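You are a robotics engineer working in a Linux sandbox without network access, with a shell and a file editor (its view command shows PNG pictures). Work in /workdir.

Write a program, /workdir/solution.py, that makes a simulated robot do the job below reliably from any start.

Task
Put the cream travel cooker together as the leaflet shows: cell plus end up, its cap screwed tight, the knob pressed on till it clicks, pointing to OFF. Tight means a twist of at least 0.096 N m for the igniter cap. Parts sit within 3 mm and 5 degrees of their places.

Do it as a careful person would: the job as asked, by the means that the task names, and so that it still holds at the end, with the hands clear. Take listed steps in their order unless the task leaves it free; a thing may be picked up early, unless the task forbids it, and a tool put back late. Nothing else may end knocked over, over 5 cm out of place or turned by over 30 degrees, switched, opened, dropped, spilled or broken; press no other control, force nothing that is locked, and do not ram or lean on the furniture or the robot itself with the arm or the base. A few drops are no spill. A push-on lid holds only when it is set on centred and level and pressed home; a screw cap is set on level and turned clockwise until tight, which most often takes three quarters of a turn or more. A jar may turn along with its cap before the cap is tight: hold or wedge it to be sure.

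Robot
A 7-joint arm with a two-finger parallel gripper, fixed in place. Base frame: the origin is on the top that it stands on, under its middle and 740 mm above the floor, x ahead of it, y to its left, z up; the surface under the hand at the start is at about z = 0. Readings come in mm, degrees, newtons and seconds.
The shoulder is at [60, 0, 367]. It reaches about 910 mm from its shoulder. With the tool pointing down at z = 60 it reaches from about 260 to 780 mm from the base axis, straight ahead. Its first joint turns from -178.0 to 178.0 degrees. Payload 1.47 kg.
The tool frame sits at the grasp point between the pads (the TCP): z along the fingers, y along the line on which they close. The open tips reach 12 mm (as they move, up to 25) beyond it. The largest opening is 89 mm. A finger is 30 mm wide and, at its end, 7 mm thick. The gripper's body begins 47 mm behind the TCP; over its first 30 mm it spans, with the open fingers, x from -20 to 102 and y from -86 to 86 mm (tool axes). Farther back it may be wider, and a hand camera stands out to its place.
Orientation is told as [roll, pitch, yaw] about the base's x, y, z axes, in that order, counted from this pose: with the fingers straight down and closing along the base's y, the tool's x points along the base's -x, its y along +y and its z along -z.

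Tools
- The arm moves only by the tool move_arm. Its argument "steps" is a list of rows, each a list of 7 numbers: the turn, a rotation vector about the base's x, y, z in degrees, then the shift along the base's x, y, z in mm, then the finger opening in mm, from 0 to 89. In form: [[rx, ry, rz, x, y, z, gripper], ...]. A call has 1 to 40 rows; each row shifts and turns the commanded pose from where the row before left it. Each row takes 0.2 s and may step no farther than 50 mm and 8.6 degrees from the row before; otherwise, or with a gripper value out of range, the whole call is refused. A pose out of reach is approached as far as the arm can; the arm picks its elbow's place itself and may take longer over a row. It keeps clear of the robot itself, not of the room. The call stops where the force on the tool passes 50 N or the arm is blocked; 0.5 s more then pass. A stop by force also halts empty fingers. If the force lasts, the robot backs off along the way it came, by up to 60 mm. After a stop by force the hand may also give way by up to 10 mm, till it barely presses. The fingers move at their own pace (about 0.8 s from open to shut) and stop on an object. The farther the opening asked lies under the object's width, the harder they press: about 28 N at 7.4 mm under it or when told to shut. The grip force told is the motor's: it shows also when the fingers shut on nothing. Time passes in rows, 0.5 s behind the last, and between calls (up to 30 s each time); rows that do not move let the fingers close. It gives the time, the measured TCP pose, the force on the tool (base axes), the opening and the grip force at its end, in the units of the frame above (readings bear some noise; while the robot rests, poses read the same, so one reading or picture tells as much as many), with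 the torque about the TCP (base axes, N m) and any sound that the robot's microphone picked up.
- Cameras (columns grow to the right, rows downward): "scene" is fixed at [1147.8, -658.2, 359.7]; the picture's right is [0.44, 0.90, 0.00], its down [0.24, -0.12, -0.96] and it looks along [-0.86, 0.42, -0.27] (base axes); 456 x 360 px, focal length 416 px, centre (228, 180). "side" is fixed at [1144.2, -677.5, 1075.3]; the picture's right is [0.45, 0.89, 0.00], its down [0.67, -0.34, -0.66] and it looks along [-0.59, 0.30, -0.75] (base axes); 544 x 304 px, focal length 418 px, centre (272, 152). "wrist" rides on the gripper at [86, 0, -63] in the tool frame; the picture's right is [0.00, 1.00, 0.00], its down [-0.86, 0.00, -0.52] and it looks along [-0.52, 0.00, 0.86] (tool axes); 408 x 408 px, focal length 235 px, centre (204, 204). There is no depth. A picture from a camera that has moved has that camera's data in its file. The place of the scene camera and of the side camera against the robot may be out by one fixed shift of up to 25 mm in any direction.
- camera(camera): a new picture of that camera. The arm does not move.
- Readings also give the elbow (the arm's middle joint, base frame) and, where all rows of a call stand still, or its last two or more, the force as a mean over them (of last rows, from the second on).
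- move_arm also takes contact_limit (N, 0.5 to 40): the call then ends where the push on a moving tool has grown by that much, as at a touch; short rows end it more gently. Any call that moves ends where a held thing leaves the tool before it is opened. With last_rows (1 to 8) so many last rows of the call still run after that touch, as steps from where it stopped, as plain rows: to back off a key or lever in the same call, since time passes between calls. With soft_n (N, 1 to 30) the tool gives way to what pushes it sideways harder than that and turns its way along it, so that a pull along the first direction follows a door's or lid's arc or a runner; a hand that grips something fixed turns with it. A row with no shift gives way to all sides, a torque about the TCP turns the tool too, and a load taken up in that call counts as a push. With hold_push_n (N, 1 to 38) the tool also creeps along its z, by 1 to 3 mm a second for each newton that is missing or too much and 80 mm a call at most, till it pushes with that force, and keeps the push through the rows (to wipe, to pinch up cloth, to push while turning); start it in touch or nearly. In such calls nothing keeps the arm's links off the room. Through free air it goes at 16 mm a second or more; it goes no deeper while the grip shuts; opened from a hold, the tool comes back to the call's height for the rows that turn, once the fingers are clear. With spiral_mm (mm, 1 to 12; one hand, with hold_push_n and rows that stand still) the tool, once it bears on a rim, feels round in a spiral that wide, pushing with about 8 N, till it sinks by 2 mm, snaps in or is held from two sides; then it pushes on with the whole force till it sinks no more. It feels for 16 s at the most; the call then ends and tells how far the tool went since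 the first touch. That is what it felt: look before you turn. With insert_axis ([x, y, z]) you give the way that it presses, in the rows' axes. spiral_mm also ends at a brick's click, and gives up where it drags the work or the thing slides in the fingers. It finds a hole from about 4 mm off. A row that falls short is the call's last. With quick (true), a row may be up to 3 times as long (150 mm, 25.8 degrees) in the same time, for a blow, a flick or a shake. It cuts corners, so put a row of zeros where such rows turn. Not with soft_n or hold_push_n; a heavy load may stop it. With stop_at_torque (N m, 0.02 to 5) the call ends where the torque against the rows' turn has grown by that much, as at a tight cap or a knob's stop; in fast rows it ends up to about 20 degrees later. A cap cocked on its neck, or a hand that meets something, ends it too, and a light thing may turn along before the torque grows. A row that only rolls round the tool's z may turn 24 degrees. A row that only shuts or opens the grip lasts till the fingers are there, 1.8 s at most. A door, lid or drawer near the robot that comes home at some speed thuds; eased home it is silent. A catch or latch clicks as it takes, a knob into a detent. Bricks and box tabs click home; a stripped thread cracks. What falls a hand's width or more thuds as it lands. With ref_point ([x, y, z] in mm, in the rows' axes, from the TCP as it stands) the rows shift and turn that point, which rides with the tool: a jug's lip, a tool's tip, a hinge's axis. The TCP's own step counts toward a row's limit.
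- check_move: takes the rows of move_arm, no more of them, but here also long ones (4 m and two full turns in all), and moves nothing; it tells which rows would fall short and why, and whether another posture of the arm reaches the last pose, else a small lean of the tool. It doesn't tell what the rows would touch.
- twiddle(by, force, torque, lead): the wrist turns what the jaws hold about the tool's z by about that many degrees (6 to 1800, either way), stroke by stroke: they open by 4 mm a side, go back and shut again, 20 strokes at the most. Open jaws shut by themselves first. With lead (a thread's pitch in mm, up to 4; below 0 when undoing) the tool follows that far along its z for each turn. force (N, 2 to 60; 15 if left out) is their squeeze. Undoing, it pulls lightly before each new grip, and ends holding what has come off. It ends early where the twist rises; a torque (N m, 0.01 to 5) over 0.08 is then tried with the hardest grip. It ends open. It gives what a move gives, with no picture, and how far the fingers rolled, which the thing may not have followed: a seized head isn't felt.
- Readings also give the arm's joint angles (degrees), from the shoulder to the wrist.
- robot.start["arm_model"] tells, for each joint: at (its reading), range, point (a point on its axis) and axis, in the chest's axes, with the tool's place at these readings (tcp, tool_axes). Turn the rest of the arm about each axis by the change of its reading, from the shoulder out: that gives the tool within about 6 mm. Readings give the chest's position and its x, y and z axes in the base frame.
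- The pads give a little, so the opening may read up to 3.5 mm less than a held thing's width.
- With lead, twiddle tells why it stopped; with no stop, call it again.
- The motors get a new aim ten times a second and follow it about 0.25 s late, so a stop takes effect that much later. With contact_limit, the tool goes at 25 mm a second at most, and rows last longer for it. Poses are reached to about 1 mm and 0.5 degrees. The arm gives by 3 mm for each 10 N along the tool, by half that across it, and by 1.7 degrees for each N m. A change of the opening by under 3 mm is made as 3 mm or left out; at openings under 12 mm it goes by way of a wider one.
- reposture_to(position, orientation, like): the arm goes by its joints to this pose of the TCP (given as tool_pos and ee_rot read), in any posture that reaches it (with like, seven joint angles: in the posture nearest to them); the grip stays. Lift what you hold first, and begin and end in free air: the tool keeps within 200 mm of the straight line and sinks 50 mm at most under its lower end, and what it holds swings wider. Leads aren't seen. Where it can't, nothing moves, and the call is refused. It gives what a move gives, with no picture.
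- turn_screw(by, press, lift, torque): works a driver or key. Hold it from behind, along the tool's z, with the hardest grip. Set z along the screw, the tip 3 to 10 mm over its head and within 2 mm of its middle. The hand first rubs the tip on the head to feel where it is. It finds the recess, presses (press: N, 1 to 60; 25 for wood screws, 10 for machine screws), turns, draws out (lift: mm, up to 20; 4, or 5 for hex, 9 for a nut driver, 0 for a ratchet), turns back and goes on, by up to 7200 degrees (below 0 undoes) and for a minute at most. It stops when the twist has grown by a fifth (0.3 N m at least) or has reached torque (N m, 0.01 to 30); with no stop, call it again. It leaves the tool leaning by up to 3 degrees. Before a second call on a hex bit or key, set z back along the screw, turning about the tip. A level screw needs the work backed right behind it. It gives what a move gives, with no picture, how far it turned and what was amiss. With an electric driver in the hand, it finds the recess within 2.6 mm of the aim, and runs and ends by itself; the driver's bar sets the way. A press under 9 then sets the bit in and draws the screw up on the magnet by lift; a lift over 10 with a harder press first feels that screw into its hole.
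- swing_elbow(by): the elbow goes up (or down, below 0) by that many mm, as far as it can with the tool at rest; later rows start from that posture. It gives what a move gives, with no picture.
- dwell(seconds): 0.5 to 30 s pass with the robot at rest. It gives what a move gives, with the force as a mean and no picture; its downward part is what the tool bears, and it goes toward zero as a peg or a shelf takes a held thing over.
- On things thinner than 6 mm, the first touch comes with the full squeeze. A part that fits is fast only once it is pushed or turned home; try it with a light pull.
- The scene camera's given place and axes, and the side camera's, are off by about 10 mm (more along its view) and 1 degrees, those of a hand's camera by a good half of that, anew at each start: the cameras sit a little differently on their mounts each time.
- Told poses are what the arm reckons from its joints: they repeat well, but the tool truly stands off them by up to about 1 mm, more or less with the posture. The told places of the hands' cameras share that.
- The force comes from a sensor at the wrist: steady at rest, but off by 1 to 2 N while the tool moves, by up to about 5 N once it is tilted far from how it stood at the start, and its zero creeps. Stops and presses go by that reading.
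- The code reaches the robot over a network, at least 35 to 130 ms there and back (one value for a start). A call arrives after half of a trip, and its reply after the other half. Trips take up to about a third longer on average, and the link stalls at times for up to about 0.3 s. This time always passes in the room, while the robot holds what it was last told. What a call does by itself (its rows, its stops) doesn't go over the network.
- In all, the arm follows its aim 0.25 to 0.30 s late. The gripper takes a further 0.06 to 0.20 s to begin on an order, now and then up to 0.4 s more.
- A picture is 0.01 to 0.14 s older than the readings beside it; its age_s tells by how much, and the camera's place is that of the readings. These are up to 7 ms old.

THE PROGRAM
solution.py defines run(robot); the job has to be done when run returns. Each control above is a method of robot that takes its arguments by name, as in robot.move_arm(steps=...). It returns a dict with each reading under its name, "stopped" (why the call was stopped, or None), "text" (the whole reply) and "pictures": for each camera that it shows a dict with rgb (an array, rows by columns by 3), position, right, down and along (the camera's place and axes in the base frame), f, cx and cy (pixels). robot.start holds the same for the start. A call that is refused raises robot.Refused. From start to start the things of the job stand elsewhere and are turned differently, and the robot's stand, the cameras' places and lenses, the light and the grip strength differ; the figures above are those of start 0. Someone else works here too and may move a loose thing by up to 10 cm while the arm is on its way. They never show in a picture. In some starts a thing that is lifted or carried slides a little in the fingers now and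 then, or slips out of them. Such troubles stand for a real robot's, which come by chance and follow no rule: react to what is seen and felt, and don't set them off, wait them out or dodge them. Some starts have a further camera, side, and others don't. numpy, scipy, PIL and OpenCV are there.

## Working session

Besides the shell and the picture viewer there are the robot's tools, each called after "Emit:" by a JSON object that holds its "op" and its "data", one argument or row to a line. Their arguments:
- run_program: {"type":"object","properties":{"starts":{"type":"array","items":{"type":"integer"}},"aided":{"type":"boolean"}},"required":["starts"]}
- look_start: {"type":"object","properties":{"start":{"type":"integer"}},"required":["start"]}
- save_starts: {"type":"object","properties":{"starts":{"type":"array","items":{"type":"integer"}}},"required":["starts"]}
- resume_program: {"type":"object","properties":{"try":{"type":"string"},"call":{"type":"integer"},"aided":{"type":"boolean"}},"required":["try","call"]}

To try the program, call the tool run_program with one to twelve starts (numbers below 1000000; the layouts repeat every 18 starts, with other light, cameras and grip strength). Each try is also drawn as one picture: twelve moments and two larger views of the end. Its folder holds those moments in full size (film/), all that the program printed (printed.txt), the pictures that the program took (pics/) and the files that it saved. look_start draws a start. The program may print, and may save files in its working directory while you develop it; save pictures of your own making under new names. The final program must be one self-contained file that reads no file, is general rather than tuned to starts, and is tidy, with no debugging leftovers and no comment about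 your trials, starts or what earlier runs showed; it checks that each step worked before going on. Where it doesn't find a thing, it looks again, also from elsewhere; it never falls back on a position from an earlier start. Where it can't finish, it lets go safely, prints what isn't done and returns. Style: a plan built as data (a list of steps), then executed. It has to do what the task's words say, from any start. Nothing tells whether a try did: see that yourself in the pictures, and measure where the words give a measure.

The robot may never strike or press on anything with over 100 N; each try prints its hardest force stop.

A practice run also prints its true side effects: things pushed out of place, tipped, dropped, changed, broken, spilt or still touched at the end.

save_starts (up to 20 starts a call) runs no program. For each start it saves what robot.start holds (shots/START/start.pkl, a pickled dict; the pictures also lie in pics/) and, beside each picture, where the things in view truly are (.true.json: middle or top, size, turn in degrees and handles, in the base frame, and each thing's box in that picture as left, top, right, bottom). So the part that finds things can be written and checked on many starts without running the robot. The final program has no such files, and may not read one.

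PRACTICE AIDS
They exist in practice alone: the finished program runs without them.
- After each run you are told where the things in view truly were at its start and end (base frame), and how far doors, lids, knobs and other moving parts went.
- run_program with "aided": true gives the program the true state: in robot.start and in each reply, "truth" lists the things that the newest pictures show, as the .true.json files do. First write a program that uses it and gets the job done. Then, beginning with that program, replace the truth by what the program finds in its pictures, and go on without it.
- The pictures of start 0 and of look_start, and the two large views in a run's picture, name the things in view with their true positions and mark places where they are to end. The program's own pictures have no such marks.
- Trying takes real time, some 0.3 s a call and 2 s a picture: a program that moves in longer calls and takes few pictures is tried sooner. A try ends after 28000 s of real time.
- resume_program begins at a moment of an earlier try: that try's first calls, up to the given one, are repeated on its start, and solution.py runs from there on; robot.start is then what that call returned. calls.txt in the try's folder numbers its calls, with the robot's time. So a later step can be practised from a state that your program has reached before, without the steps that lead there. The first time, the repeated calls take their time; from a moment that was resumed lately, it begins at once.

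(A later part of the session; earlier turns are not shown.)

```bash
cd /workdir && cat dev/p3_vision.py
```

```text
# ---------------------------------------------------------------- seeing

DIRECTIONS = 12
FIXED = 1e-3
FLAT = (9, 9, FIXED, FIXED, FIXED, 5)


class Mount:
    """How the hand camera truly sits, against its told place."""

    def __init__(self):
        self.offset = np.eye(4)


def paint_maps(image):
    """For each paint, how well every pixel fits it."""
    red, green, blue = np.moveaxis(image, 2, 0)
    value = image.max(2) + 10
    light = value / np.percentile(value, 70)
    warm, ruddy, yellow = (red - blue) / value, (red - green) / value, (green - blue) / value
    paper = ramp(light, 0.5, 0.65) * ramp(np.abs(warm), 0.2, 0.13)
    marks = ramp(cv2.morphologyEx(light, cv2.MORPH_GRADIENT, np.ones((3, 3))), 0.15, 0.3)
    return {
        "red": ramp(ruddy, 0.2, 0.35) * ramp(yellow, 0.2, 0.1),
        "brass": ramp(np.minimum(warm, yellow), 0.24, 0.36),
        "copper": ramp(warm, 0.1, 0.3),
        "green": ramp(np.minimum(-ruddy, yellow), 0.03, 0.15),
        "blue": ramp(-warm, 0.08, 0.18) * ramp(light, 0.2, 0.35),
        "black": ramp(light, 0.65, 0.45) * ramp(warm, 0.3, 0.15),
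        "steel": ramp(warm, 0.16, 0.08) * ramp(light, 0.2, 0.35),
        "cream": ramp(light, 0.5, 0.7) * ramp(warm, -0.04, 0.02) * ramp(ruddy, 0.13, 0.08),
        "print": ramp(cv2.blur(paper, (31, 31)), 0.15, 0.4) * ramp(cv2.blur(marks, (31, 31)), 0.04, 0.15),
        "wood": ramp(warm, 0.12, 0.2) * ramp(ruddy, 0.02, 0.05),
    }


def edge_maps(image):
    """For each direction, how clearly an edge lies across it at every pixel."""
    gx, gy = cv2.Sobel(image, -1, 1, 0) / 8, cv2.Sobel(image, -1, 0, 1) / 8
    xx, xy, yy = (cv2.GaussianBlur(p.sum(2), (0, 0), 0.6) for p in (gx * gx, gx * gy, gy * gy))
    contrast = np.hypot(xx - yy, 2 * xy) / (0.04 * (cv2.blur(image.mean(2), (5, 5)) + 50)) ** 2
    normal = np.arctan2(2 * xy, xx - yy) / 2
    return [(contrast / (1 + contrast) * np.cos(normal - k * np.pi / DIRECTIONS) ** 12).astype(np.float32)
            for k in range(DIRECTIONS)]


class View:
    """A picture of the hand camera. `near` lists the shapes and poses of what rides with the hand."""

    def __init__(self, picture, mount, near):
        self.image = cv2.GaussianBlur(np.asarray(picture["rgb"], np.float32), (0, 0), 0.6)
        self.told = np.eye(4)
        self.told[:3] = np.transpose([picture[key] for key in ("right", "down", "along", "position")])
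        self.focal = float(picture["f"])
        self.centre = np.array([picture["cx"], picture["cy"]]) - 0.5
        self.size = np.array(self.image.shape[1::-1])
        self.mount, self.near = mount, list(near)

    @property
    def camera(self):
        return self.told @ self.mount.offset

    @cached_property
    def paints(self):
        return paint_maps(self.image)

    @cached_property
    def edges(self):
        return np.array(edge_maps(self.image))

    @cached_property
    def wide_edges(self):
        return np.array([cv2.blur(cv2.dilate(layer, np.ones((3, 3))), (3, 3)) for layer in self.edges])

    @cached_property
    def clear(self):
        """The pixels that look past the hand."""
        pixels = np.stack(np.meshgrid(*(np.arange(2, size, 4) for size in self.size)), -1)
        rays = np.c_[(pixels.reshape(-1, 2) - self.centre) / self.focal, np.ones(pixels[..., 0].size)]
        hidden = self.hidden(carry(self.camera, 400 * rays), self.near).reshape(pixels.shape[:2])
        clear = cv2.resize(hidden.astype(np.float32), tuple(self.size)) < 0.01
        clear[[0, -1]] = clear[:, [0, -1]] = False
        return clear

    def project(self, points):
        local = carry(inverse(self.camera), points)
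        return self.focal * local[..., :2] / np.maximum(local[..., 2:], 1) + self.centre

    def cells(self, points):
        """Rows and columns of the pixels at which points lie, held to the picture's border."""
        pixels = np.clip(np.rint(self.project(points)), 0, self.size - 1).astype(int)
        return pixels[..., 1], pixels[..., 0]

    def sample(self, pixels):
        return cv2.remap(self.image, pixels.astype(np.float32), None, cv2.INTER_CUBIC)

    def pixel_size(self, point):
        return length(point - place(self.camera)) / self.focal

    def hidden(self, points, things):
        hidden = np.zeros(len(points), bool)
        for shape, pose in things:
            back = inverse(pose)
            hidden |= shape.hides(carry(back, points), carry(back, place(self.camera)))
        return hidden

    def shows(self, points, others):
        pixels = self.project(points)
        return ((pixels > 5) & (pixels < self.size - 6)).all(1) & ~self.hidden(points, self.near + list(others))

    def outline(self, shape, pose, pixels_apart, rough):
        """A shape's edge points in the base frame, and their normals in the picture."""
        step = pixels_apart * self.pixel_size(carry(pose, shape.middle))
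        points, ways = shape.edges(carry(inverse(pose), place(self.camera)), step, rough)
        along = self.project(carry(pose, points + 0.1 * ways)) - self.project(carry(pose, points))
        along /= np.maximum(np.linalg.norm(along, axis=1, keepdims=True), 1e-9)
        return carry(pose, points), along[:, ::-1] * [1, -1]

    def patches(self, shape, pose):
        found = shape.patches(carry(inverse(pose), place(self.camera)))
        return {paint: carry(pose, points) for paint, points in found.items()}

    def match(self, shape, pose, others, reach):
        """Looks for an edge within reach of each outline point.

        Gives the points, how their pixels move along the normal as they shift, the misses and weights.
        """
        points, normals = self.outline(shape, pose, 3, rough=False)
        shown = self.shows(points, others)
        points, normals = points[shown], normals[shown]
        if not len(points):
            return points, points, np.zeros(0), np.zeros(0)
        offsets = np.arange(-reach - 1, reach + 1.01, 0.5)
        across = self.project(points)[:, None] + offsets[:, None] * normals[:, None]
        along = (normals[:, ::-1] * [1, -1])[:, None]
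        profile = np.mean([self.sample(across + side * along) for side in (-1, 0, 1)], axis=0)
        slope = np.linalg.norm(profile[:, 2:] - profile[:, :-2], axis=2)
        before, here, after, offsets = slope[:, :-2], slope[:, 1:-1], slope[:, 2:], offsets[2:-2]
        strength = np.where((here > before) & (here >= after) & (here > 5), here / (here + 15), 0)
        best = np.arange(len(points)), np.argmax(strength * np.exp(-1.5 * (offsets / reach) ** 2), axis=1)
        bend = np.minimum(before[best] - 2 * here[best] + after[best], -1e-6)
        miss = offsets[best[1]] + np.clip(0.25 * (before[best] - after[best]) / bend, -0.25, 0.25)
        local = carry(inverse(self.camera), points)
        pull = np.c_[normals, -(normals * local[:, :2]).sum(1) / local[:, 2]] * self.focal / local[:, 2:]
        return points, pull @ self.camera[:3, :3].T, miss, strength[best] / (1 + (3 * miss / reach) ** 2)

    def likeness(self, shape, pose, others=()):
        """How well the picture bears out a shape at a pose, from 0 to 1."""
        points, normals = self.outline(shape, pose, 3, rough=True)
        shown = self.shows(points, others)
        edges = self.edges[(direction_of(normals[shown]), *self.cells(points[shown]))]
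        paints = [self.paints[paint][self.cells(patch[self.shows(patch, others)])]
                  for paint, patch in self.patches(shape, pose).items()]
        paints = [values.mean() for values in paints if len(values)] or [0]
        return float(edges.sum() / max(len(edges), 0.25 * len(points), 1) * np.mean(paints))


def direction_of(normals):
    return np.rint(np.arctan2(normals[:, 1], normals[:, 0]) * DIRECTIONS / np.pi).astype(int) % DIRECTIONS


def grid(spans, step):
    """Offsets that fill a box of the given half sizes."""
    ticks = [step * np.arange(-int(span / step), int(span / step) + 1) for span in spans]
    return np.stack(np.meshgrid(*ticks), -1).reshape(-1, 3)


def search(view, shape, poses, offsets, others=(), keep=3):
    """Tries the shape at every pose shifted by every offset; gives the best few that lie apart."""

    def mean_over(maps, points, shifts, *layers):
        cells = view.cells(points + shifts[:, None])
        clear = view.clear[cells]
        return (maps[(*layers, *cells)] * clear).sum(1) / np.maximum(clear.sum(1), max(0.5 * len(points), 1))

    pixel = view.pixel_size(carry(poses[0], shape.middle))
    tiles = np.unique(np.rint(offsets / (70 * pixel)), axis=0, return_inverse=True)[1].ravel()
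    found = []
    for pose, tile in product(poses, range(tiles.max() + 1)):
        shifts = offsets[tiles == tile]
        pose, shifts = shift(*shifts.mean(0)) @ pose, shifts - shifts.mean(0)
        patches = {paint: patch[~view.hidden(patch, others)] for paint, patch in view.patches(shape, pose).items()}
        paint = np.mean([mean_over(view.paints[paint], patch, shifts)
                         for paint, patch in patches.items() if len(patch)] or [np.zeros(len(shifts))], axis=0)
        shifts, paint = shifts[paint > 0.25], paint[paint > 0.25]
        if len(shifts):
            points, normals = view.outline(shape, pose, max(3, shape.radius / pixel / 7), rough=True)
            shown = ~view.hidden(points, others)
            score = paint * mean_over(view.wide_edges, points[shown], shifts, direction_of(normals[shown]))
            found.append((score.max(), shift(*shifts[score.argmax()]) @ pose))
    best, marks = [], shape.cloud[::len(shape.cloud) // 8]
    for _, pose in sorted(found, key=lambda entry: -entry[0]):
        if all(np.abs(carry(pose, marks) - carry(other, marks)).max() > 4 * pixel for other in best):
            best.append(pose)
        if len(best) == keep:
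            break
    return best


def nudged(pose, pivot, change):
    """A pose shifted, and turned about a pivot."""
    return shift(*(pivot + change[:3])) @ turn(*change[3:]) @ shift(*-pivot) @ pose


def leverage(points, pull, pivot):
    return np.c_[pull, np.radians(np.cross(points - pivot, pull))]


def fit(views, shape, pose, slack, others=(), frame=None, reaches=(4, 3, 2, 1.5, 1.5)):
    """Draws a shape onto its edges. Slack is how far it may shift along a frame's axes and turn about them."""
    frame = shift(*carry(pose, shape.middle)) if frame is None else frame
    basis, pivot = np.kron(np.eye(2), frame[:3, :3]), place(frame)
    stiffness, moved = 1 / np.square(slack), np.zeros(6)
    for reach in reaches:
        normal, gradient = np.diag(stiffness), -stiffness * moved
        for view in views:
            points, pull, miss, weight = view.match(shape, pose, others, reach)
            rates = leverage(points, pull, pivot) @ basis
            normal = normal + rates.T @ (rates * weight[:, None])
            gradient = gradient + rates.T @ (weight * miss)
        step = np.linalg.solve(normal, gradient)
        pose, moved = nudged(pose, pivot, basis @ step), moved + step
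    return pose


def best_fit(views, shape, poses, slack, others=(), **options):
    """Fits from each of the poses; gives the result that the views bear out best, and its likeness."""
    fitted = [fit(views, shape, pose, slack, others, **options) for pose in poses]
    return max(((pose, np.mean([view.likeness(shape, pose, others) for view in views])) for pose in fitted),
               key=lambda entry: entry[1], default=(np.eye(4), 0.0))


def spot(view, shape, poses, span, others=(), keep=3):
    """Searches within a span of the poses, on their level; gives the best pose and its likeness."""
    offsets = grid((span, span, 0), 2 * view.pixel_size(carry(poses[0], shape.middle)))
    return best_fit([view], shape, search(view, shape, poses, offsets, others, keep), FLAT, others)


def spun(pose, yaws):
    return [pose @ turn(z=yaw) for yaw in yaws]


def calibrate(views, mount, cooker):
    """Finds the camera's mount and the cooker's pose together, from views all around the cooker."""
    seen = []
    for view in views:
        offsets = grid((24, 24, 20), 2.5 * view.pixel_size(carry(cooker, DECK * UP)))
        seen.append(best_fit([view], COOKER, search(view, COOKER, [cooker], offsets), (9, 9, 9, 0.5, 0.5, 3))[0])
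    system = np.vstack([np.c_[-view.camera[:3, :3], np.eye(3)[:, :2]] for view in views])
    guess = np.linalg.lstsq(system, np.concatenate([place(pose) for pose in seen]), rcond=None)[0]
    mount.offset = mount.offset @ shift(*guess[:3])
    cooker = shift(*guess[3:]) @ turn(z=bearing(sum(pose[:3, 0] for pose in seen)))
    stiffness = np.diag(1 / np.square([9, 9, 0.02, FIXED, FIXED, 3, 9, 9, 9, 1, 1, 1]))
    for reach in (6, 5, 4, 3, 3, 2, 2, 1.5, 1.5, 1.5):
        normal, gradient = stiffness, np.zeros(12)
        for view in views:
            points, pull, miss, weight = view.match(COOKER, cooker, (), reach)
            rates = np.c_[leverage(points, pull, place(cooker)),
                          -leverage(points, pull, place(view.camera)) @ np.kron(np.eye(2), view.camera[:3, :3])]
            normal = normal + rates.T @ (rates * weight[:, None])
            gradient = gradient + rates.T @ (weight * miss)
        step = np.linalg.solve(normal, gradient)
        cooker = nudged(cooker, place(cooker), step[:6])
        mount.offset = mount.offset @ shift(*step[6:9]) @ turn(*step[9:])
    return cooker


def spot_cooker(view, around, span):
    """Finds the hob within a span of a point, then the way the cooker is turned about it."""
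    start = shift(around[0], around[1])
    step = 2 * view.pixel_size(carry(start, DECK * UP))
    found = [spot(view, COOKER, spun(hob, range(0, 360, 3)), 1.8 * step)
             for hob in search(view, HOB, [start], grid((span, span, 0), step), keep=2)]
    return max(found, key=lambda entry: entry[1], default=(start, 0.0))


def aim_pointer(view, knob):
    """Turns the knob's pose about its axis so that its y runs along the white pointer; None if unseen."""

    def whiteness(points):
        return view.sample(view.project(carry(knob, points + KNOB_TOP * UP)))[..., 1:].mean(2)

    spokes = whiteness(np.array([[radius * heading(angle) for radius in range(6, 13)] for angle in range(360)])).mean(1)
    ridge = spokes - np.maximum(np.roll(spokes, 25), np.roll(spokes, -25))
    if ridge.max() < 15:
        return None
    knob = knob @ turn(z=int(ridge.argmax()) - 90)
    across, along = np.arange(-4.5, 4.51, 0.25), np.arange(3.5, 12.51, 0.5)
    for _ in range(3):
        bar = whiteness(np.stack(np.meshgrid(across, along, 0), -1)[:, :, 0])
        low = np.maximum(bar[:, :1], bar[:, -1:])
        bar = ramp((bar - low) / (bar.max(1, keepdims=True) - low + 1), 0.2, 0.8) + 1e-6
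        slope = np.polyfit(along, bar @ across / bar.sum(1), 1)[0]
        knob = knob @ turn(z=-np.degrees(np.arctan(slope)))
    return knob
```

```bash
cd /workdir && cat dev/p4_arm.py dev/debug.py dev/off.py
```

```text
# ---------------------------------------------------------------- the arm

WRIST_BACK, WRIST_ASIDE = 247.0, 76.0
WRIST_RANGE = (150.0, 632.0)
ROLL_RANGE = 160.0
STILL = np.zeros(6)


class Trouble(Exception):
    """A step did not go as it should."""


def tool_pose(point, yaw, lean=0.0):
    """Fingers down; a lean above zero tips them toward the camera's side."""
    return shift(*point) @ turn(z=yaw) @ turn(y=lean) @ DOWN


def swing_of(pose):
    """The rotation vector that takes fingers pointing down to those of the pose."""
    axis = np.cross(-UP, pose[:3, 2])
    return axis / max(length(axis), 1e-9) * np.degrees(np.arctan2(length(axis), -pose[2, 2]))


class Arm:
    """Moves the tool to poses, and keeps the latest readings."""

    def __init__(self, robot):
        self.robot = robot
        self.reading = robot.start
        self.opening = OPEN
        self.sounds = []
        self.aim, self.free_moves = self.pose, 0
        self.shoulder = np.add(robot.start["chest position"], robot.start["arm_model"]["point"][0])

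    @property
    def pose(self):
        pose = shift(*self.reading["tool_pos"])
        pose[:3, :3] = Rotation.from_euler("xyz", self.reading["ee_rot"], degrees=True).as_matrix()
        return pose @ DOWN

    @property
    def gap(self):
        return self.reading["finger_gap"]

    @property
    def force(self):
        return np.array(self.reading.get("mean force", self.reading["ft_force"]))

    def azimuth(self, point):
        return bearing(point - self.shoulder)

    def roll(self, pose):
        """The wrist's turn at a pose; it is zero with the camera on the far side of the hand."""
        upright = turn(*-swing_of(pose)) @ pose
        return wrap(yaw_of(upright) - self.azimuth(carry(pose, (0, 0, -WRIST_BACK))))

    def stretch(self, pose):
        """The distance from the shoulder to the wrist, with the elbow up."""
        joint = carry(pose, (0, 0, -WRIST_BACK))
        outward = heading(self.azimuth(joint))
        outward -= pose[:3, 2] * (outward @ pose[:3, 2])
        return length(joint - WRIST_ASIDE * outward / length(outward) - self.shoulder)

    def reaches(self, pose):
        return WRIST_RANGE[0] < self.stretch(pose) < WRIST_RANGE[1] and abs(self.roll(pose)) < ROLL_RANGE

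    def call(self, control, **arguments):
        self.reading = getattr(self.robot, control)(**arguments)
        self.sounds.append(str(self.reading.get("heard", "")))
        return self.reading

    def send(self, rows, **options):
        """Runs rows of turn and shift; returns why they were stopped, or None."""
        rows = [[float(value) for value in row] + [float(self.opening)] for row in rows]
        for first in range(0, len(rows), 40):
            if self.call("move_arm", steps=rows[first:first + 40], **options)["stopped"]:
                break
        return self.reading["stopped"]

    def _coordinates(self, pose):
        """Azimuth, radius, height, yaw and swing. The yaw counts on through the wrist's range."""
        offset = place(pose) - self.shoulder
        yaw = self.roll(pose) + self.azimuth(carry(pose, (0, 0, -WRIST_BACK))) + 180
        return np.r_[bearing(offset), length(offset[:2]), offset[2], yaw, swing_of(pose)]

    def path(self, start, target, pace=40.0, turn_pace=7.5):
        """Poses from start to target, on an arc around the shoulder."""
        first, last = self._coordinates(start), self._coordinates(target)
        change = last - first
        way = length([np.radians(change[0]) * max(first[1], last[1]), change[1], change[2]])
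        count = int(max(way / pace, length(change[3:]) / turn_pace)) + 1
        return [shift(*(self.shoulder + c[1] * heading(c[0]) + c[2] * UP)) @ turn(*c[4:]) @ turn(z=c[3]) @ DOWN
                for c in np.linspace(first, last, count + 1)]

    def take_stock(self):
        """After a touch, the pose that the motors aim at has to be learnt anew."""
        self.aim, self.free_moves = self.pose, 0

    def go(self, target, pace, **options):
        """Heads for a pose; returns why it was stopped, or None."""
        poses = self.path(self.aim, target, pace)
        rows = [np.r_[turn_between(a, b), place(b) - place(a)] for a, b in zip(poses, poses[1:])]
        stopped = self.send(rows + [STILL] * 2, **options)
        miss = np.r_[place(self.pose) - place(target), turn_between(target, self.pose)]
        if stopped or length(miss[:3]) > 2.5:
            self.take_stock()
            return stopped or ("a pose was out of reach" if length(miss[:3]) > 20 else None)
        self.free_moves += 1
        self.aim = nudged(target, place(target), miss / min(self.free_moves, 3))
        return None

    def move(self, target, pace=30.0):
        """Goes to a pose through free air."""
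        stopped = self.go(target, pace)
        if stopped:
            raise Trouble(stopped)

    def touches(self, target, pace, limit):
        """Creeps toward a pose; tells whether something was met on the way."""
        return bool(self.go(target, pace, contact_limit=limit))

    def feel_in(self):
        """Bears down lightly and circles until the held thing sinks into its seat."""
        self.send([STILL] * 5, hold_push_n=6, spiral_mm=4, insert_axis=[0, 0, -1])
        self.take_stock()

    def wait(self):
        self.send([STILL] * 3)

    def grip(self, opening):
        self.opening = float(np.clip(opening, 0, OPEN))
        self.wait()

    def raise_elbow(self, target):
        """Goes by the joints to a pose high over the table, ending with the elbow up."""
        angles = Rotation.from_matrix((target @ DOWN)[:3, :3]).as_euler("xyz", degrees=True)
        like = [self.azimuth(place(target)), -20, 0, 110, 0, 70, -self.roll(target)]
        self.call("reposture_to", position=place(target).tolist(), orientation=angles.tolist(),
                  like=[float(angle) for angle in like])
        self.wait()
        self.take_stock()




import pickle as _pk, time as _time
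_NAMES = dict(bowl='steel spill bowl', burner='grey burner', crown='brass flame crown', trivet='black trivet', cell='igniter cell', cap='igniter cap', knob='red gas knob', cooker='cream travel cooker', leaflet='cooker leaflet')
_MID = dict(bowl=(0, 0, 17), burner=(0, 0, 23), crown=(0, 0, 10), trivet=(0, 0, 31), cell=(0, 0, 25), cap=(0, 0, 12), knob=(0, 0, 11), cooker=(33, 11, 42), leaflet=(0, 96, 133))
_T = {}; _LOG = []
def _log(s): _LOG.append(s.replace("the force on the tool changed by as much as was asked; the commanded pose now lies on the row's line, as far along as the tool got", 'TOUCH').replace('move_ar ', ''))
def _f(v, n=1): return '[' + ' '.join('%.*f' % (n, x) for x in v) + ']'
def note(name, pose=None, *more):
    s = '   # %s' % name
    if pose is not None: s += ' %s yaw %.1f zax %s' % (_f(place(pose)), yaw_of(pose), _f(np.degrees(np.arcsin(np.clip(pose[:2, 2], -1, 1)))))
    s += ' ' + ' '.join('%.2f' % m if not isinstance(m, str) else m for m in more)
    t = _T.get(_NAMES.get(name))
    if t and pose is not None: s += '   ERR %s yaw %.1f true tilt %s' % (_f(carry(pose, _MID[name]) - t['centre']), wrap(yaw_of(pose) - t['yaw'], 90 if name == 'trivet' else 360), t['tilt'])
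    _log(s)
_STD = ('time', 'tool_pos', 'ee_rot', 'ft_force', 'wrist_torque', 'finger_gap', 'grasp_force', 'joint angles', 'elbow', 'joints allow', 'chest', 'taken', 'stops so far')
class _Spy:
    def __init__(s, r):
        s._r = r; s.start = r.start; s.Refused = r.Refused; s._n = 0; s._last = r.start
        _T.update({t['name']: t for t in r.start.get('truth', [])})
    def __getattr__(s, k):
        def f(**a):
            s._n += 1; o = getattr(s._r, k)(**a)
            _T.update({t['name']: t for t in o.get('truth') or []})
            if k == 'camera':
                l = s._last; _log('%d pic' % s._n)
                _pk.dump(dict(pic=o['pictures'][a['camera']], truth=dict(_T), tool=(l['tool_pos'], l['ee_rot'], l['finger_gap'])), open('v%03d.pkl' % s._n, 'wb'))
            elif 'tool_pos' in o:
                s._last = o; st = a.pop('steps', None)
                ex = ' | '.join(l for l in o['text'].splitlines() if not l.startswith(_STD) and not l.startswith('mean'))
                _log('%d t%.0f %s %s%s -> %s %s F%s T%s gap %.1f/%.0f q %s el%.0f %s' % (s._n, o['time'], k[:7], '%dx%s g%.0f ' % (len(st), _f(np.sum(st, 0)[2:6], 0), st[-1][6]) if st else '', a if a and k != 'reposture_to' else '', _f(o['tool_pos']), _f(o['ee_rot']), _f(o['ft_force']), _f(o['wrist_torque'], 2), o['finger_gap'], o['grasp_force'], _f(np.array(o['joint angles'])[[2, 3, 6]], 0), o['elbow'][2], ('!! ' + ex if ex else '') + (' STOP ' + o['stopped'] if o['stopped'] and o['stopped'] not in ex else '')))
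            else: _log('%d %s %s' % (s._n, k, o['text']))
            return o
        return f
_run = run
def run(robot):
    t0 = _time.time(); _LOG.clear(); _T.clear()
    try: _run(_Spy(robot))
    finally:
        _log('real %.0f s, cpu %.0f s' % (_time.time() - t0, _time.process_time())); open('log.txt', 'w').write('\n'.join(_LOG) + '\n')
import glob,os,pickle,time,sys
exec(''.join(open(f).read() for f in sorted(glob.glob('/workdir/dev/p[0-9]_*.py'))))
np.set_printoptions(precision=2,suppress=True,linewidth=200)
NAMES=dict(bowl='steel spill bowl',burner='grey burner',crown='brass flame crown',trivet='black trivet',cell='igniter cell',cap='igniter cap',knob='red gas knob',cooker='cream travel cooker',leaflet='cooker leaflet',holder='cell holder')
def load(f,mount):
    o=pickle.load(open(f,'rb'));tool=shift(*o['tool'][0]);tool[:3,:3]=Rotation.from_euler('xyz',o['tool'][1],degrees=True).as_matrix();tool=tool@DOWN
    v=View(o['pic'],mount,[(Shape(finger_blocks(o['tool'][2])),tool)]);v.truth=o.get('truth');v.tool=tool;v.o=o;return v
def tpose(v,k):
    t=v.truth[NAMES[k]];p=shift(*t['centre'][:2],t['foot_top_z'][0])@turn(z=t['yaw'])
    return p@shift(-33,-11,0) if k=='cooker' else p@shift(0,-96,0) if k=='leaflet' else p
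def draw(v,things,sc=2,others=()):
    im=cv2.resize(np.clip(v.image,0,255).astype(np.uint8)[...,::-1],None,fx=sc,fy=sc,interpolation=cv2.INTER_CUBIC).copy()
    for sh,p in things:
        P,n=v.outline(sh,p,3,True);ok=v.shows(P,others)
        for u,k in zip(v.project(P),ok):
            u=np.rint((u+.5)*sc-.5).astype(int)
            if (u>=0).all() and (u<408*sc).all(): im[u[1],u[0]]=(0,255,0) if k else (255,0,255)
    return im
import re
def mount_of(d):
    l=[x for x in open(d+'/log.txt') if '# mount' in x][-1]; n=[float(x) for x in re.findall(r'-?\d+\.\d+',l)]
    m=Mount(); m.offset=shift(*n[:3])@turn(-n[5],n[4],n[3])
    if os.path.exists(d+'/mount.npy'): m.offset=np.load(d+'/mount.npy')
    return m
def pics_of(d,title):
    out=[];cur=None
    for l in open(d+'/log.txt'):
        if '# == ' in l: cur=l.split('== ')[1].split()
        if l.endswith(' pic\n') and title in ' '.join(cur[:-1]): out.append((d+'/v%03d.pkl'%int(l.split()[0]),cur[-1]))
    return out
def crop(v,p,r,out=300,things=()):
    c=v.project(p); h=r/v.pixel_size(p); sc=out/(2*h)
    M=np.array([[sc,0,out/2-sc*c[0]],[0,sc,out/2-sc*c[1]]]); im=cv2.warpAffine(v.o['pic']['rgb'][...,::-1].copy(),M,(out,out),flags=cv2.INTER_CUBIC)
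    for sh,ps in things:
        P,n=v.outline(sh,ps,3,True)
        for u in v.project(P)@M[:,:2].T+M[:,2]: cv2.circle(im,(int(round(u[0])),int(round(u[1]))),1,(0,255,0),-1)
    return im
def sheet(ims,n,f='/tmp/m.png'):
    ims=ims+[ims[0]*0]*(-len(ims)%n); cv2.imwrite(f,np.vstack([np.hstack(ims[i:i+n]) for i in range(0,len(ims),n)]))
```

```bash
cd /workdir && cat dev/p5_job.py
```

```text
# ---------------------------------------------------------------- the parts

@dataclass(frozen=True, eq=False)
class Part:
    name: str
    shape: Shape
    seat: tuple             # where its foot comes to rest when set on, in the cooker's frame
    entry: float            # the height of its foot when it first meets the cooker
    grips: tuple            # in its own frame: the point between the fingertips, and the tool's yaw
    width: float            # between the pads
    period: float = 0.0     # the turn after which it looks the same; zero if it is round
    sinks: float = 0.0      # how much lower it sits once it is fastened
    feel: bool = True       # whether it is held squarely enough to be felt into its seat


def around_axis(*heights):
    return tuple((height * UP, yaw) for height in heights for yaw in range(0, 360, 10))


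SPILL_BOWL = Part("bowl", BOWL, (0, 0, WELL_FLOOR), JET_TOP, width=4, feel=False, grips=tuple(
    (59 * heading(at) + 22.5 * UP, at + side) for at in range(0, 360, 15) for side in (-90, 90)))
GAS_BURNER = Part("burner", BURNER, (0, 0, WELL_FLOOR), JET_TOP, around_axis(24), 56)
FLAME_CROWN = Part("crown", CROWN, (0, 0, 93), 100, around_axis(4), 58)
PAN_TRIVET = Part("trivet", TRIVET, (0, 0, DECK), RIM_TOP, width=48, period=90, feel=False, grips=tuple(
    (61.6 * heading(at) + 45.5 * UP, at + side) for at in PRONGS for side in (-90, 90)))
IGNITER_CELL = Part("cell", CELL, (*TUBE, 40), TUBE_TOP, around_axis(35), 14)
IGNITER_CAP = Part("cap", CAP, (*TUBE, 74), 90.5, around_axis(10), 31, sinks=4)
GAS_KNOB = Part("knob", KNOB, (*STEM, 73), STEM_TOP, around_axis(10), 32, period=360, sinks=1)
PARTS = (SPILL_BOWL, GAS_BURNER, FLAME_CROWN, PAN_TRIVET, IGNITER_CELL, IGNITER_CAP, GAS_KNOB)

STANDING = (9, 9, 1.5, FIXED, FIXED, 5)
IN_HAND = (1, 0.3, 3, 0.5, 5, 1)
SEEN = 0.3


class Job:
    def __init__(self, robot):
        self.robot, self.arm, self.mount = robot, Arm(robot), Mount()
        self.cooker = None
        self.loose, self.seated, self.scenery = {}, {}, {"stand": (STAND, np.eye(4))}
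        self.held = self.hold = self.goal = None

    def look(self):
        near = [(fingers(round(self.arm.gap)), self.arm.pose)]
        return View(self.robot.camera(camera="wrist")["pictures"]["wrist"], self.mount, near)

    def things(self, but=None):
        found = list(self.scenery.values()) + [(COOKER, self.cooker)] * (self.cooker is not None)
        found += [(part.shape, pose) for part, pose in self.loose.items()]
        found += [(part.shape, self.cooker @ pose) for part, pose in self.seated.items()]
        return [(shape, pose) for shape, pose in found if but is None or shape.solids[0] not in but.solids]

    def room(self, points, but=None):
        least = 40.0
        for shape, pose in self.things(but):
            local = carry(inverse(pose), points)
            local = local[np.linalg.norm(local - shape.middle, axis=1) < shape.radius + least]
            if len(local):
                least = min(least, shape.distance(local).min())
        return least

    def travel(self, target):
        arm, start = self.arm, self.arm.aim
        body = hand_points(round(max(arm.gap, arm.opening)))
        if self.held:
            body = np.vstack([body, carry(self.hold, self.held.shape.cloud[::3])])
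        for height in np.arange(max(start[2, 3], target[2, 3]), 700, 15):
            ends = [shift(z=height - pose[2, 3]) @ pose for pose in (start, target)]
            if height > 400 or all(self.room(carry(pose, body)) > 20 for pose in arm.path(*ends, 25, 15)):
                break
        if height - start[2, 3] > 1:
            arm.move(ends[0], 20)
        arm.move(ends[1])
        if height - target[2, 3] > 1:
            arm.move(target, 20)

    def overhead(self, azimuth, radius):
        pose = tool_pose((0, 0, 0), azimuth + 180, 31)
        eye = self.arm.shoulder * [1, 1, 0] + radius * heading(azimuth) + 600 * UP
        return put(pose, eye - carry(pose, (86, 0, -63)))

    def above(self, point, height):
        azimuth = self.arm.azimuth(point)
        radius = np.clip(length((point - self.arm.shoulder)[:2]) + 40, 300, 620)
        return tool_pose(self.arm.shoulder * [1, 1, 0] + radius * heading(azimuth) + height * UP, azimuth + 180)

    def find_cooker(self):
        arm = self.arm
        ahead = arm.azimuth(self.robot.start["tool_pos"])
        self.mount.offset, self.cooker = np.eye(4), None
        arm.move(shift(z=420 - arm.pose[2, 3]) @ arm.pose)
        arm.raise_elbow(self.overhead(ahead, 480))
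        for aside in (0, -45, -90, 45, 90):
            arm.move(self.overhead(ahead + aside, 480))
            view = self.look()
            cooker, likeness = spot_cooker(view, place(view.camera), 450)
            note("cooker", cooker, likeness)
            if likeness > SEEN:
                break
        else:
            raise Trouble("the cooker is nowhere to be seen")
        middle, views = carry(cooker, COOKER.middle * [1, 1, 0]), []
        azimuth = arm.azimuth(middle)
        for out, height, roll in ((70, 290, 0), (0, 150, -45), (0, 150, -135), (0, 150, 45), (0, 150, 135), (-70, 290, 90)):
            arm.move(tool_pose(middle + out * heading(azimuth) + height * UP, azimuth + 180 + roll))
            views.append(self.look())
        cooker = calibrate(views, self.mount, cooker)
        note("cooker", cooker, *[view.likeness(COOKER, cooker) for view in views]); note("mount", self.mount.offset)
        if min(view.likeness(COOKER, cooker) for view in views) < 0.4:
            raise Trouble("the views of the cooker do not agree")
        self.cooker = cooker

    def survey(self):
        arm, views = self.arm, []
        for aside in (40, 0, -40):
            self.travel(self.overhead(arm.azimuth(place(self.cooker)) + aside, 480))
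            views.append(self.look())

        def in_views(shape, level, yaws):
            poses = []
            for view in views:
                start = shift(*place(view.camera)[:2], level)
                step = (2 if len(yaws) < 30 else 4.5) * view.pixel_size(place(start))
                poses += search(view, shape, spun(start, yaws), grid((380, 380, 0), step), self.things(STAND))
            return best_fit(views, shape, poses, FLAT, self.things(STAND), reaches=(6, 4, 3, 2, 2))

        leaflet, likeness = in_views(LEAFLET, 0, range(0, 360, 6))
        note("leaflet", leaflet, likeness)
        if likeness > SEEN:
            self.scenery["leaflet"] = LEAFLET, leaflet
        for part, yaws in ((SPILL_BOWL, [0]), (PAN_TRIVET, range(0, 90, 5))):
            self.loose[part], likeness = in_views(part.shape, TRAY_FLOOR, yaws)
            note(part.name, self.loose[part], likeness)
        bowl = place(self.loose[SPILL_BOWL])
        self.travel(self.above(bowl, 250))
        view = self.look()
        for part in (SPILL_BOWL, GAS_BURNER, FLAME_CROWN, IGNITER_CELL, GAS_KNOB, IGNITER_CAP):
            shape = self.guise(part)
            self.loose[part], q = spot(view, shape, [shift(*bowl[:2], 8 if part is IGNITER_CELL else 4)], 220, self.things(shape))
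            note(part.name, self.loose[part], q)
        self.scenery["holder"] = HOLDER, self.loose[IGNITER_CELL]
        tray, likeness = spot(view, TRAY, spun(shift(*bowl[:2]), range(0, 90, 3)), 100, self.things())
        note("tray", tray, likeness)
        self.scenery["tray"] = TRAY_RIM, tray

    def guise(self, part):
        return CELL_IN_HOLDER if part is IGNITER_CELL else part.shape

    def goals(self, part):
        return spun(shift(*part.seat), np.arange(0, 360, part.period or 15))

    def strain(self, pose, rise):
        if not (self.arm.reaches(pose) and self.arm.reaches(shift(z=rise) @ pose)):
            return np.inf
        return (self.arm.roll(pose) / 90) ** 2

    def crowding(self, pose, gap, part):
        points = carry(pose, hand_points(round(gap)))
        return 20 * float(ramp(self.room(points, self.guise(part)), 12, -4)) ** 2

    def plan_grasp(self, part):
        pose, options = self.loose[part], []
        for (point, yaw), lean in product(part.grips, (0, -8, 8, -15, 15, -22, 22, -30, 30)):
            corner = 15 * abs(np.sin(np.radians(lean))) * UP
            grasp = pose @ tool_pose(point + corner, yaw, lean) @ shift(z=-fingertip(part.width))
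            cost = self.strain(grasp, 100) + abs(lean) / 3
            if cost < np.inf:
                ends = [(self.cooker @ goal @ inverse(pose) @ grasp, goal) for goal in self.goals(part)]
                options += [(cost + self.strain(end, 70), grasp, end, goal) for end, goal in ends]
        best = (np.inf, None, None)
        for cost, grasp, end, goal in sorted(options, key=lambda option: option[0])[:600]:
            if cost >= best[0]:
                break
            cost += self.crowding(grasp, part.width + 18, part) + self.crowding(shift(z=14) @ end, part.width + 10, part)
            if cost < best[0]:
                best = cost, grasp, goal
        if best[1] is None:
            raise Trouble(f"the {part.name} is out of reach")
        note("grasp", best[1], best[0], self.arm.roll(best[1]))
        self.goal = best[2]
        return best[1]

    def sight(self, part, view):
        """Finds a loose part anew near where it was; gives how far off it is."""
        before, shape = self.loose[part], self.guise(part)
        for span, swing in ((8, 0), (130, 45)):
            yaws = range(-swing, swing + 1, 5) if part is PAN_TRIVET else [0]
            seen, likeness = spot(view, shape, spun(before, yaws), span, self.things(shape))
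            note(part.name, seen, likeness)
            if likeness > SEEN:
                self.loose[part] = self.turned(part, view, seen, before)
                if part is IGNITER_CELL:
                    self.scenery["holder"] = HOLDER, seen
                return length(place(seen) - place(before))
        raise Trouble(f"the {part.name} is not where it was")

    def turned(self, part, view, seen, before):
        """Settles the turn of a fitted pose about its axis, which the outline of a round thing leaves open."""
        if part is PAN_TRIVET:
            return seen
        seen = seen @ turn(z=yaw_of(inverse(seen) @ before))
        aimed = aim_pointer(view, seen) if part is GAS_KNOB else None
        return seen if aimed is None else aimed

    def pick(self, part):
        arm, views = self.arm, []
        if self.held is part:
            return
        arm.opening = OPEN
        for rise in (95, 50):
            grasp = self.plan_grasp(part)
            self.travel(shift(z=rise) @ grasp)
            views.append(self.look())
            before = self.loose[part]
            if self.sight(part, views[-1]) > (30 if rise > 50 else 3):
                raise Trouble(f"the {part.name} has moved")
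        pose = self.turned(part, views[1], fit(views, self.guise(part), self.loose[part], STANDING), before)
        note(part.name, pose)
        self.loose[part], grasp = pose, pose @ inverse(before) @ grasp
        arm.grip(part.width + 18)
        if arm.touches(grasp, 5, 5):
            raise Trouble(f"the fingers met something beside the {part.name}")
        if self.sight(part, self.look()) > 2.5:
            raise Trouble(f"the {part.name} has moved")
        arm.grip(0)
        if abs(arm.gap - part.width) > 3.5:
            raise Trouble(f"the fingers did not close on the {part.name}")
        view = self.look()
        pose = self.turned(part, view, fit([view], self.guise(part), self.loose.pop(part), FLAT), pose)
        self.held, self.hold = part, inverse(arm.pose) @ pose
        note("hold", self.hold, view.likeness(part.shape, pose)); note(part.name, pose)
        arm.move(shift(z=35) @ arm.aim, 8)
        self.track(self.look())

    def track(self, view):
        """Follows the held part as it slides or swings between the pads."""
        tool, part = self.arm.pose, self.held
        if self.arm.gap < part.width - 3.5:
            raise Trouble(f"the {part.name} has left the fingers")
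        pads, before = tool @ shift(z=fingertip(part.width) - 6), tool @ self.hold
        swung = [pads @ turn(y=swing) @ inverse(pads) @ before for swing in range(-24, 25, 3)]
        offsets = (grid((5, 0, 10), 1.25) + 5 * UP) @ tool[:3, :3].T
        others = self.things(part.shape)
        seen, likeness = best_fit([view], part.shape, [before] + search(view, part.shape, swung, offsets, others),
                                  IN_HAND, others, frame=pads)
        if likeness > 0.25:
            self.hold = inverse(tool) @ self.turned(part, view, seen, before)
        note("hold", self.hold, likeness); note(part.name, tool @ self.hold)

    def sight_cooker(self, view):
        for span, swing in ((5, 0), (130, 45)):
            held = [(self.held.shape, self.arm.pose @ self.hold)] if self.held else []
            others = held + (self.things(COOKER) if not swing else [])
            poses = spun(self.cooker, range(-swing, swing + 1, 3))
            seen, likeness = spot(view, COOKER, poses, span, others)
            note("cooker", seen, likeness)
            if likeness > SEEN:
                self.cooker = seen
                return
        raise Trouble("the cooker is not where it was")

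    def over_seat(self, rise):
        return shift(z=rise) @ self.cooker @ self.goal @ inverse(self.hold)

    def proud(self):
        return (self.arm.pose @ self.hold)[2, 3] - self.held.seat[2]

    def seat(self, part):
        arm, lead = self.arm, part.entry - part.seat[2]
        arm.sounds.clear()
        self.travel(self.over_seat(lead + 35))
        for rise in (8, 4):
            view = self.look()
            self.track(view)
            self.sight_cooker(view)
            arm.move(self.over_seat(lead + rise), 10)
        arm.touches(self.over_seat(-4), 1.5, 3)
        note("proud", arm.pose @ self.hold, self.proud())
        if self.proud() > 1.5 and part.feel:
            arm.feel_in()
            note("proud", arm.pose @ self.hold, self.proud())
        if self.proud() > 4.5:
            raise Trouble(f"the {part.name} does not go into its seat")

    def screw(self, part):
        arm = self.arm
        axis = carry(arm.pose @ self.hold, 16 * UP)
        arm.move(shift(z=1) @ arm.aim)
        self.let_go(part)
        arm.move(tool_pose((*axis[:2], part.seat[2] + 9 + fingertip(part.width)), arm.azimuth(axis) + 210))
        for _ in range(2):
            stopped = arm.call("twiddle", by=900, force=20, torque=0.2, lead=2)["stopped"]
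            arm.take_stock()
            if stopped:
                break
        if "torque asked" not in str(stopped):
            raise Trouble("the cap did not get tight")

    def press(self, part):
        arm, pushed = self.arm, np.zeros(3)
        for _ in range(30):
            if any("snap" in sound or "click" in sound for sound in arm.sounds) or arm.force[2] > 43:
                break
            step = np.r_[np.clip(arm.force[:2] / 8, -1, 1), -1.5]
            pushed += step
            if arm.send([np.r_[0, 0, 0, step], STILL, STILL]):
                break
        note("pushed", None, *pushed)
        while arm.force[2] > 4:
            arm.send([np.r_[0, 0, 0, arm.force[:2] / 8, min(arm.force[2] / 3, 4)], STILL, STILL])
        arm.take_stock()
        if not any("snap" in sound or "click" in sound for sound in arm.sounds):
            raise Trouble("the knob did not click")

    def let_go(self, part):
        self.arm.grip(part.width + 12)
        self.held, self.seated[part] = None, self.goal @ shift(z=-part.sinks)

    def release(self, part):
        self.let_go(part)
        self.arm.move(shift(z=55) @ self.arm.pose, 10)
        self.arm.grip(OPEN)

    def inspect(self, part):
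        view = self.look()
        self.sight_cooker(view)
        due = self.cooker @ self.seated[part]
        seen, likeness = best_fit([view], part.shape, [due], (1, 1, 3, 3, 3, 3), self.things(part.shape))
        seen = self.turned(part, view, seen, due)
        note(part.name, seen, likeness); note("seated", inverse(due) @ seen)
        if likeness < 0.2:
            raise Trouble(f"the {part.name} does not sit in its place")

    def recover(self):
        arm = self.arm
        if self.held and arm.gap < self.held.width - 3.5:
            part, self.held = self.held, None
            self.look()
            arm.grip(OPEN)
            p = place(arm.pose)
            self.look()
            self.travel(self.above(p, 250)); self.look(); note(part.name, arm.pose)
            self.travel(self.above(p, 170) @ turn(z=70)); self.look(); note(part.name, arm.pose)
            raise SystemError("dropped")
        if not self.held and arm.opening == 0:
            arm.grip(arm.gap + 14)
        arm.move(shift(z=40) @ arm.pose, 10)


PLAN = [
    ("find the cooker", (), (Job.find_cooker,)),
    ("find the parts", (), (Job.survey,)),
    ("bowl", (SPILL_BOWL,), (Job.pick, Job.seat, Job.release, Job.inspect)),
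    ("burner", (GAS_BURNER,), (Job.pick, Job.seat, Job.release, Job.inspect)),
    ("crown", (FLAME_CROWN,), (Job.pick, Job.seat, Job.release, Job.inspect)),
    ("trivet", (PAN_TRIVET,), (Job.pick, Job.seat, Job.release, Job.inspect)),
    ("cell", (IGNITER_CELL,), (Job.pick, Job.seat, Job.release, Job.inspect)),
    ("cap", (IGNITER_CAP,), (Job.pick, Job.seat, Job.screw, Job.release, Job.inspect)),
    ("knob", (GAS_KNOB,), (Job.pick, Job.seat, Job.press, Job.release, Job.inspect)),
]


def run(robot):
    job = Job(robot)
    for title, arguments, actions in PLAN:
        for _ in range(4):
            try:
                for action in actions:
                    note("== " + title, None, action.__name__)
                    action(job, *arguments)
                break
            except Trouble as trouble:
                note("TROUBLE", None, str(trouble)); print(title, trouble)
                try:
                    job.recover()
                except SystemError:
                    return
        else:
            return
```

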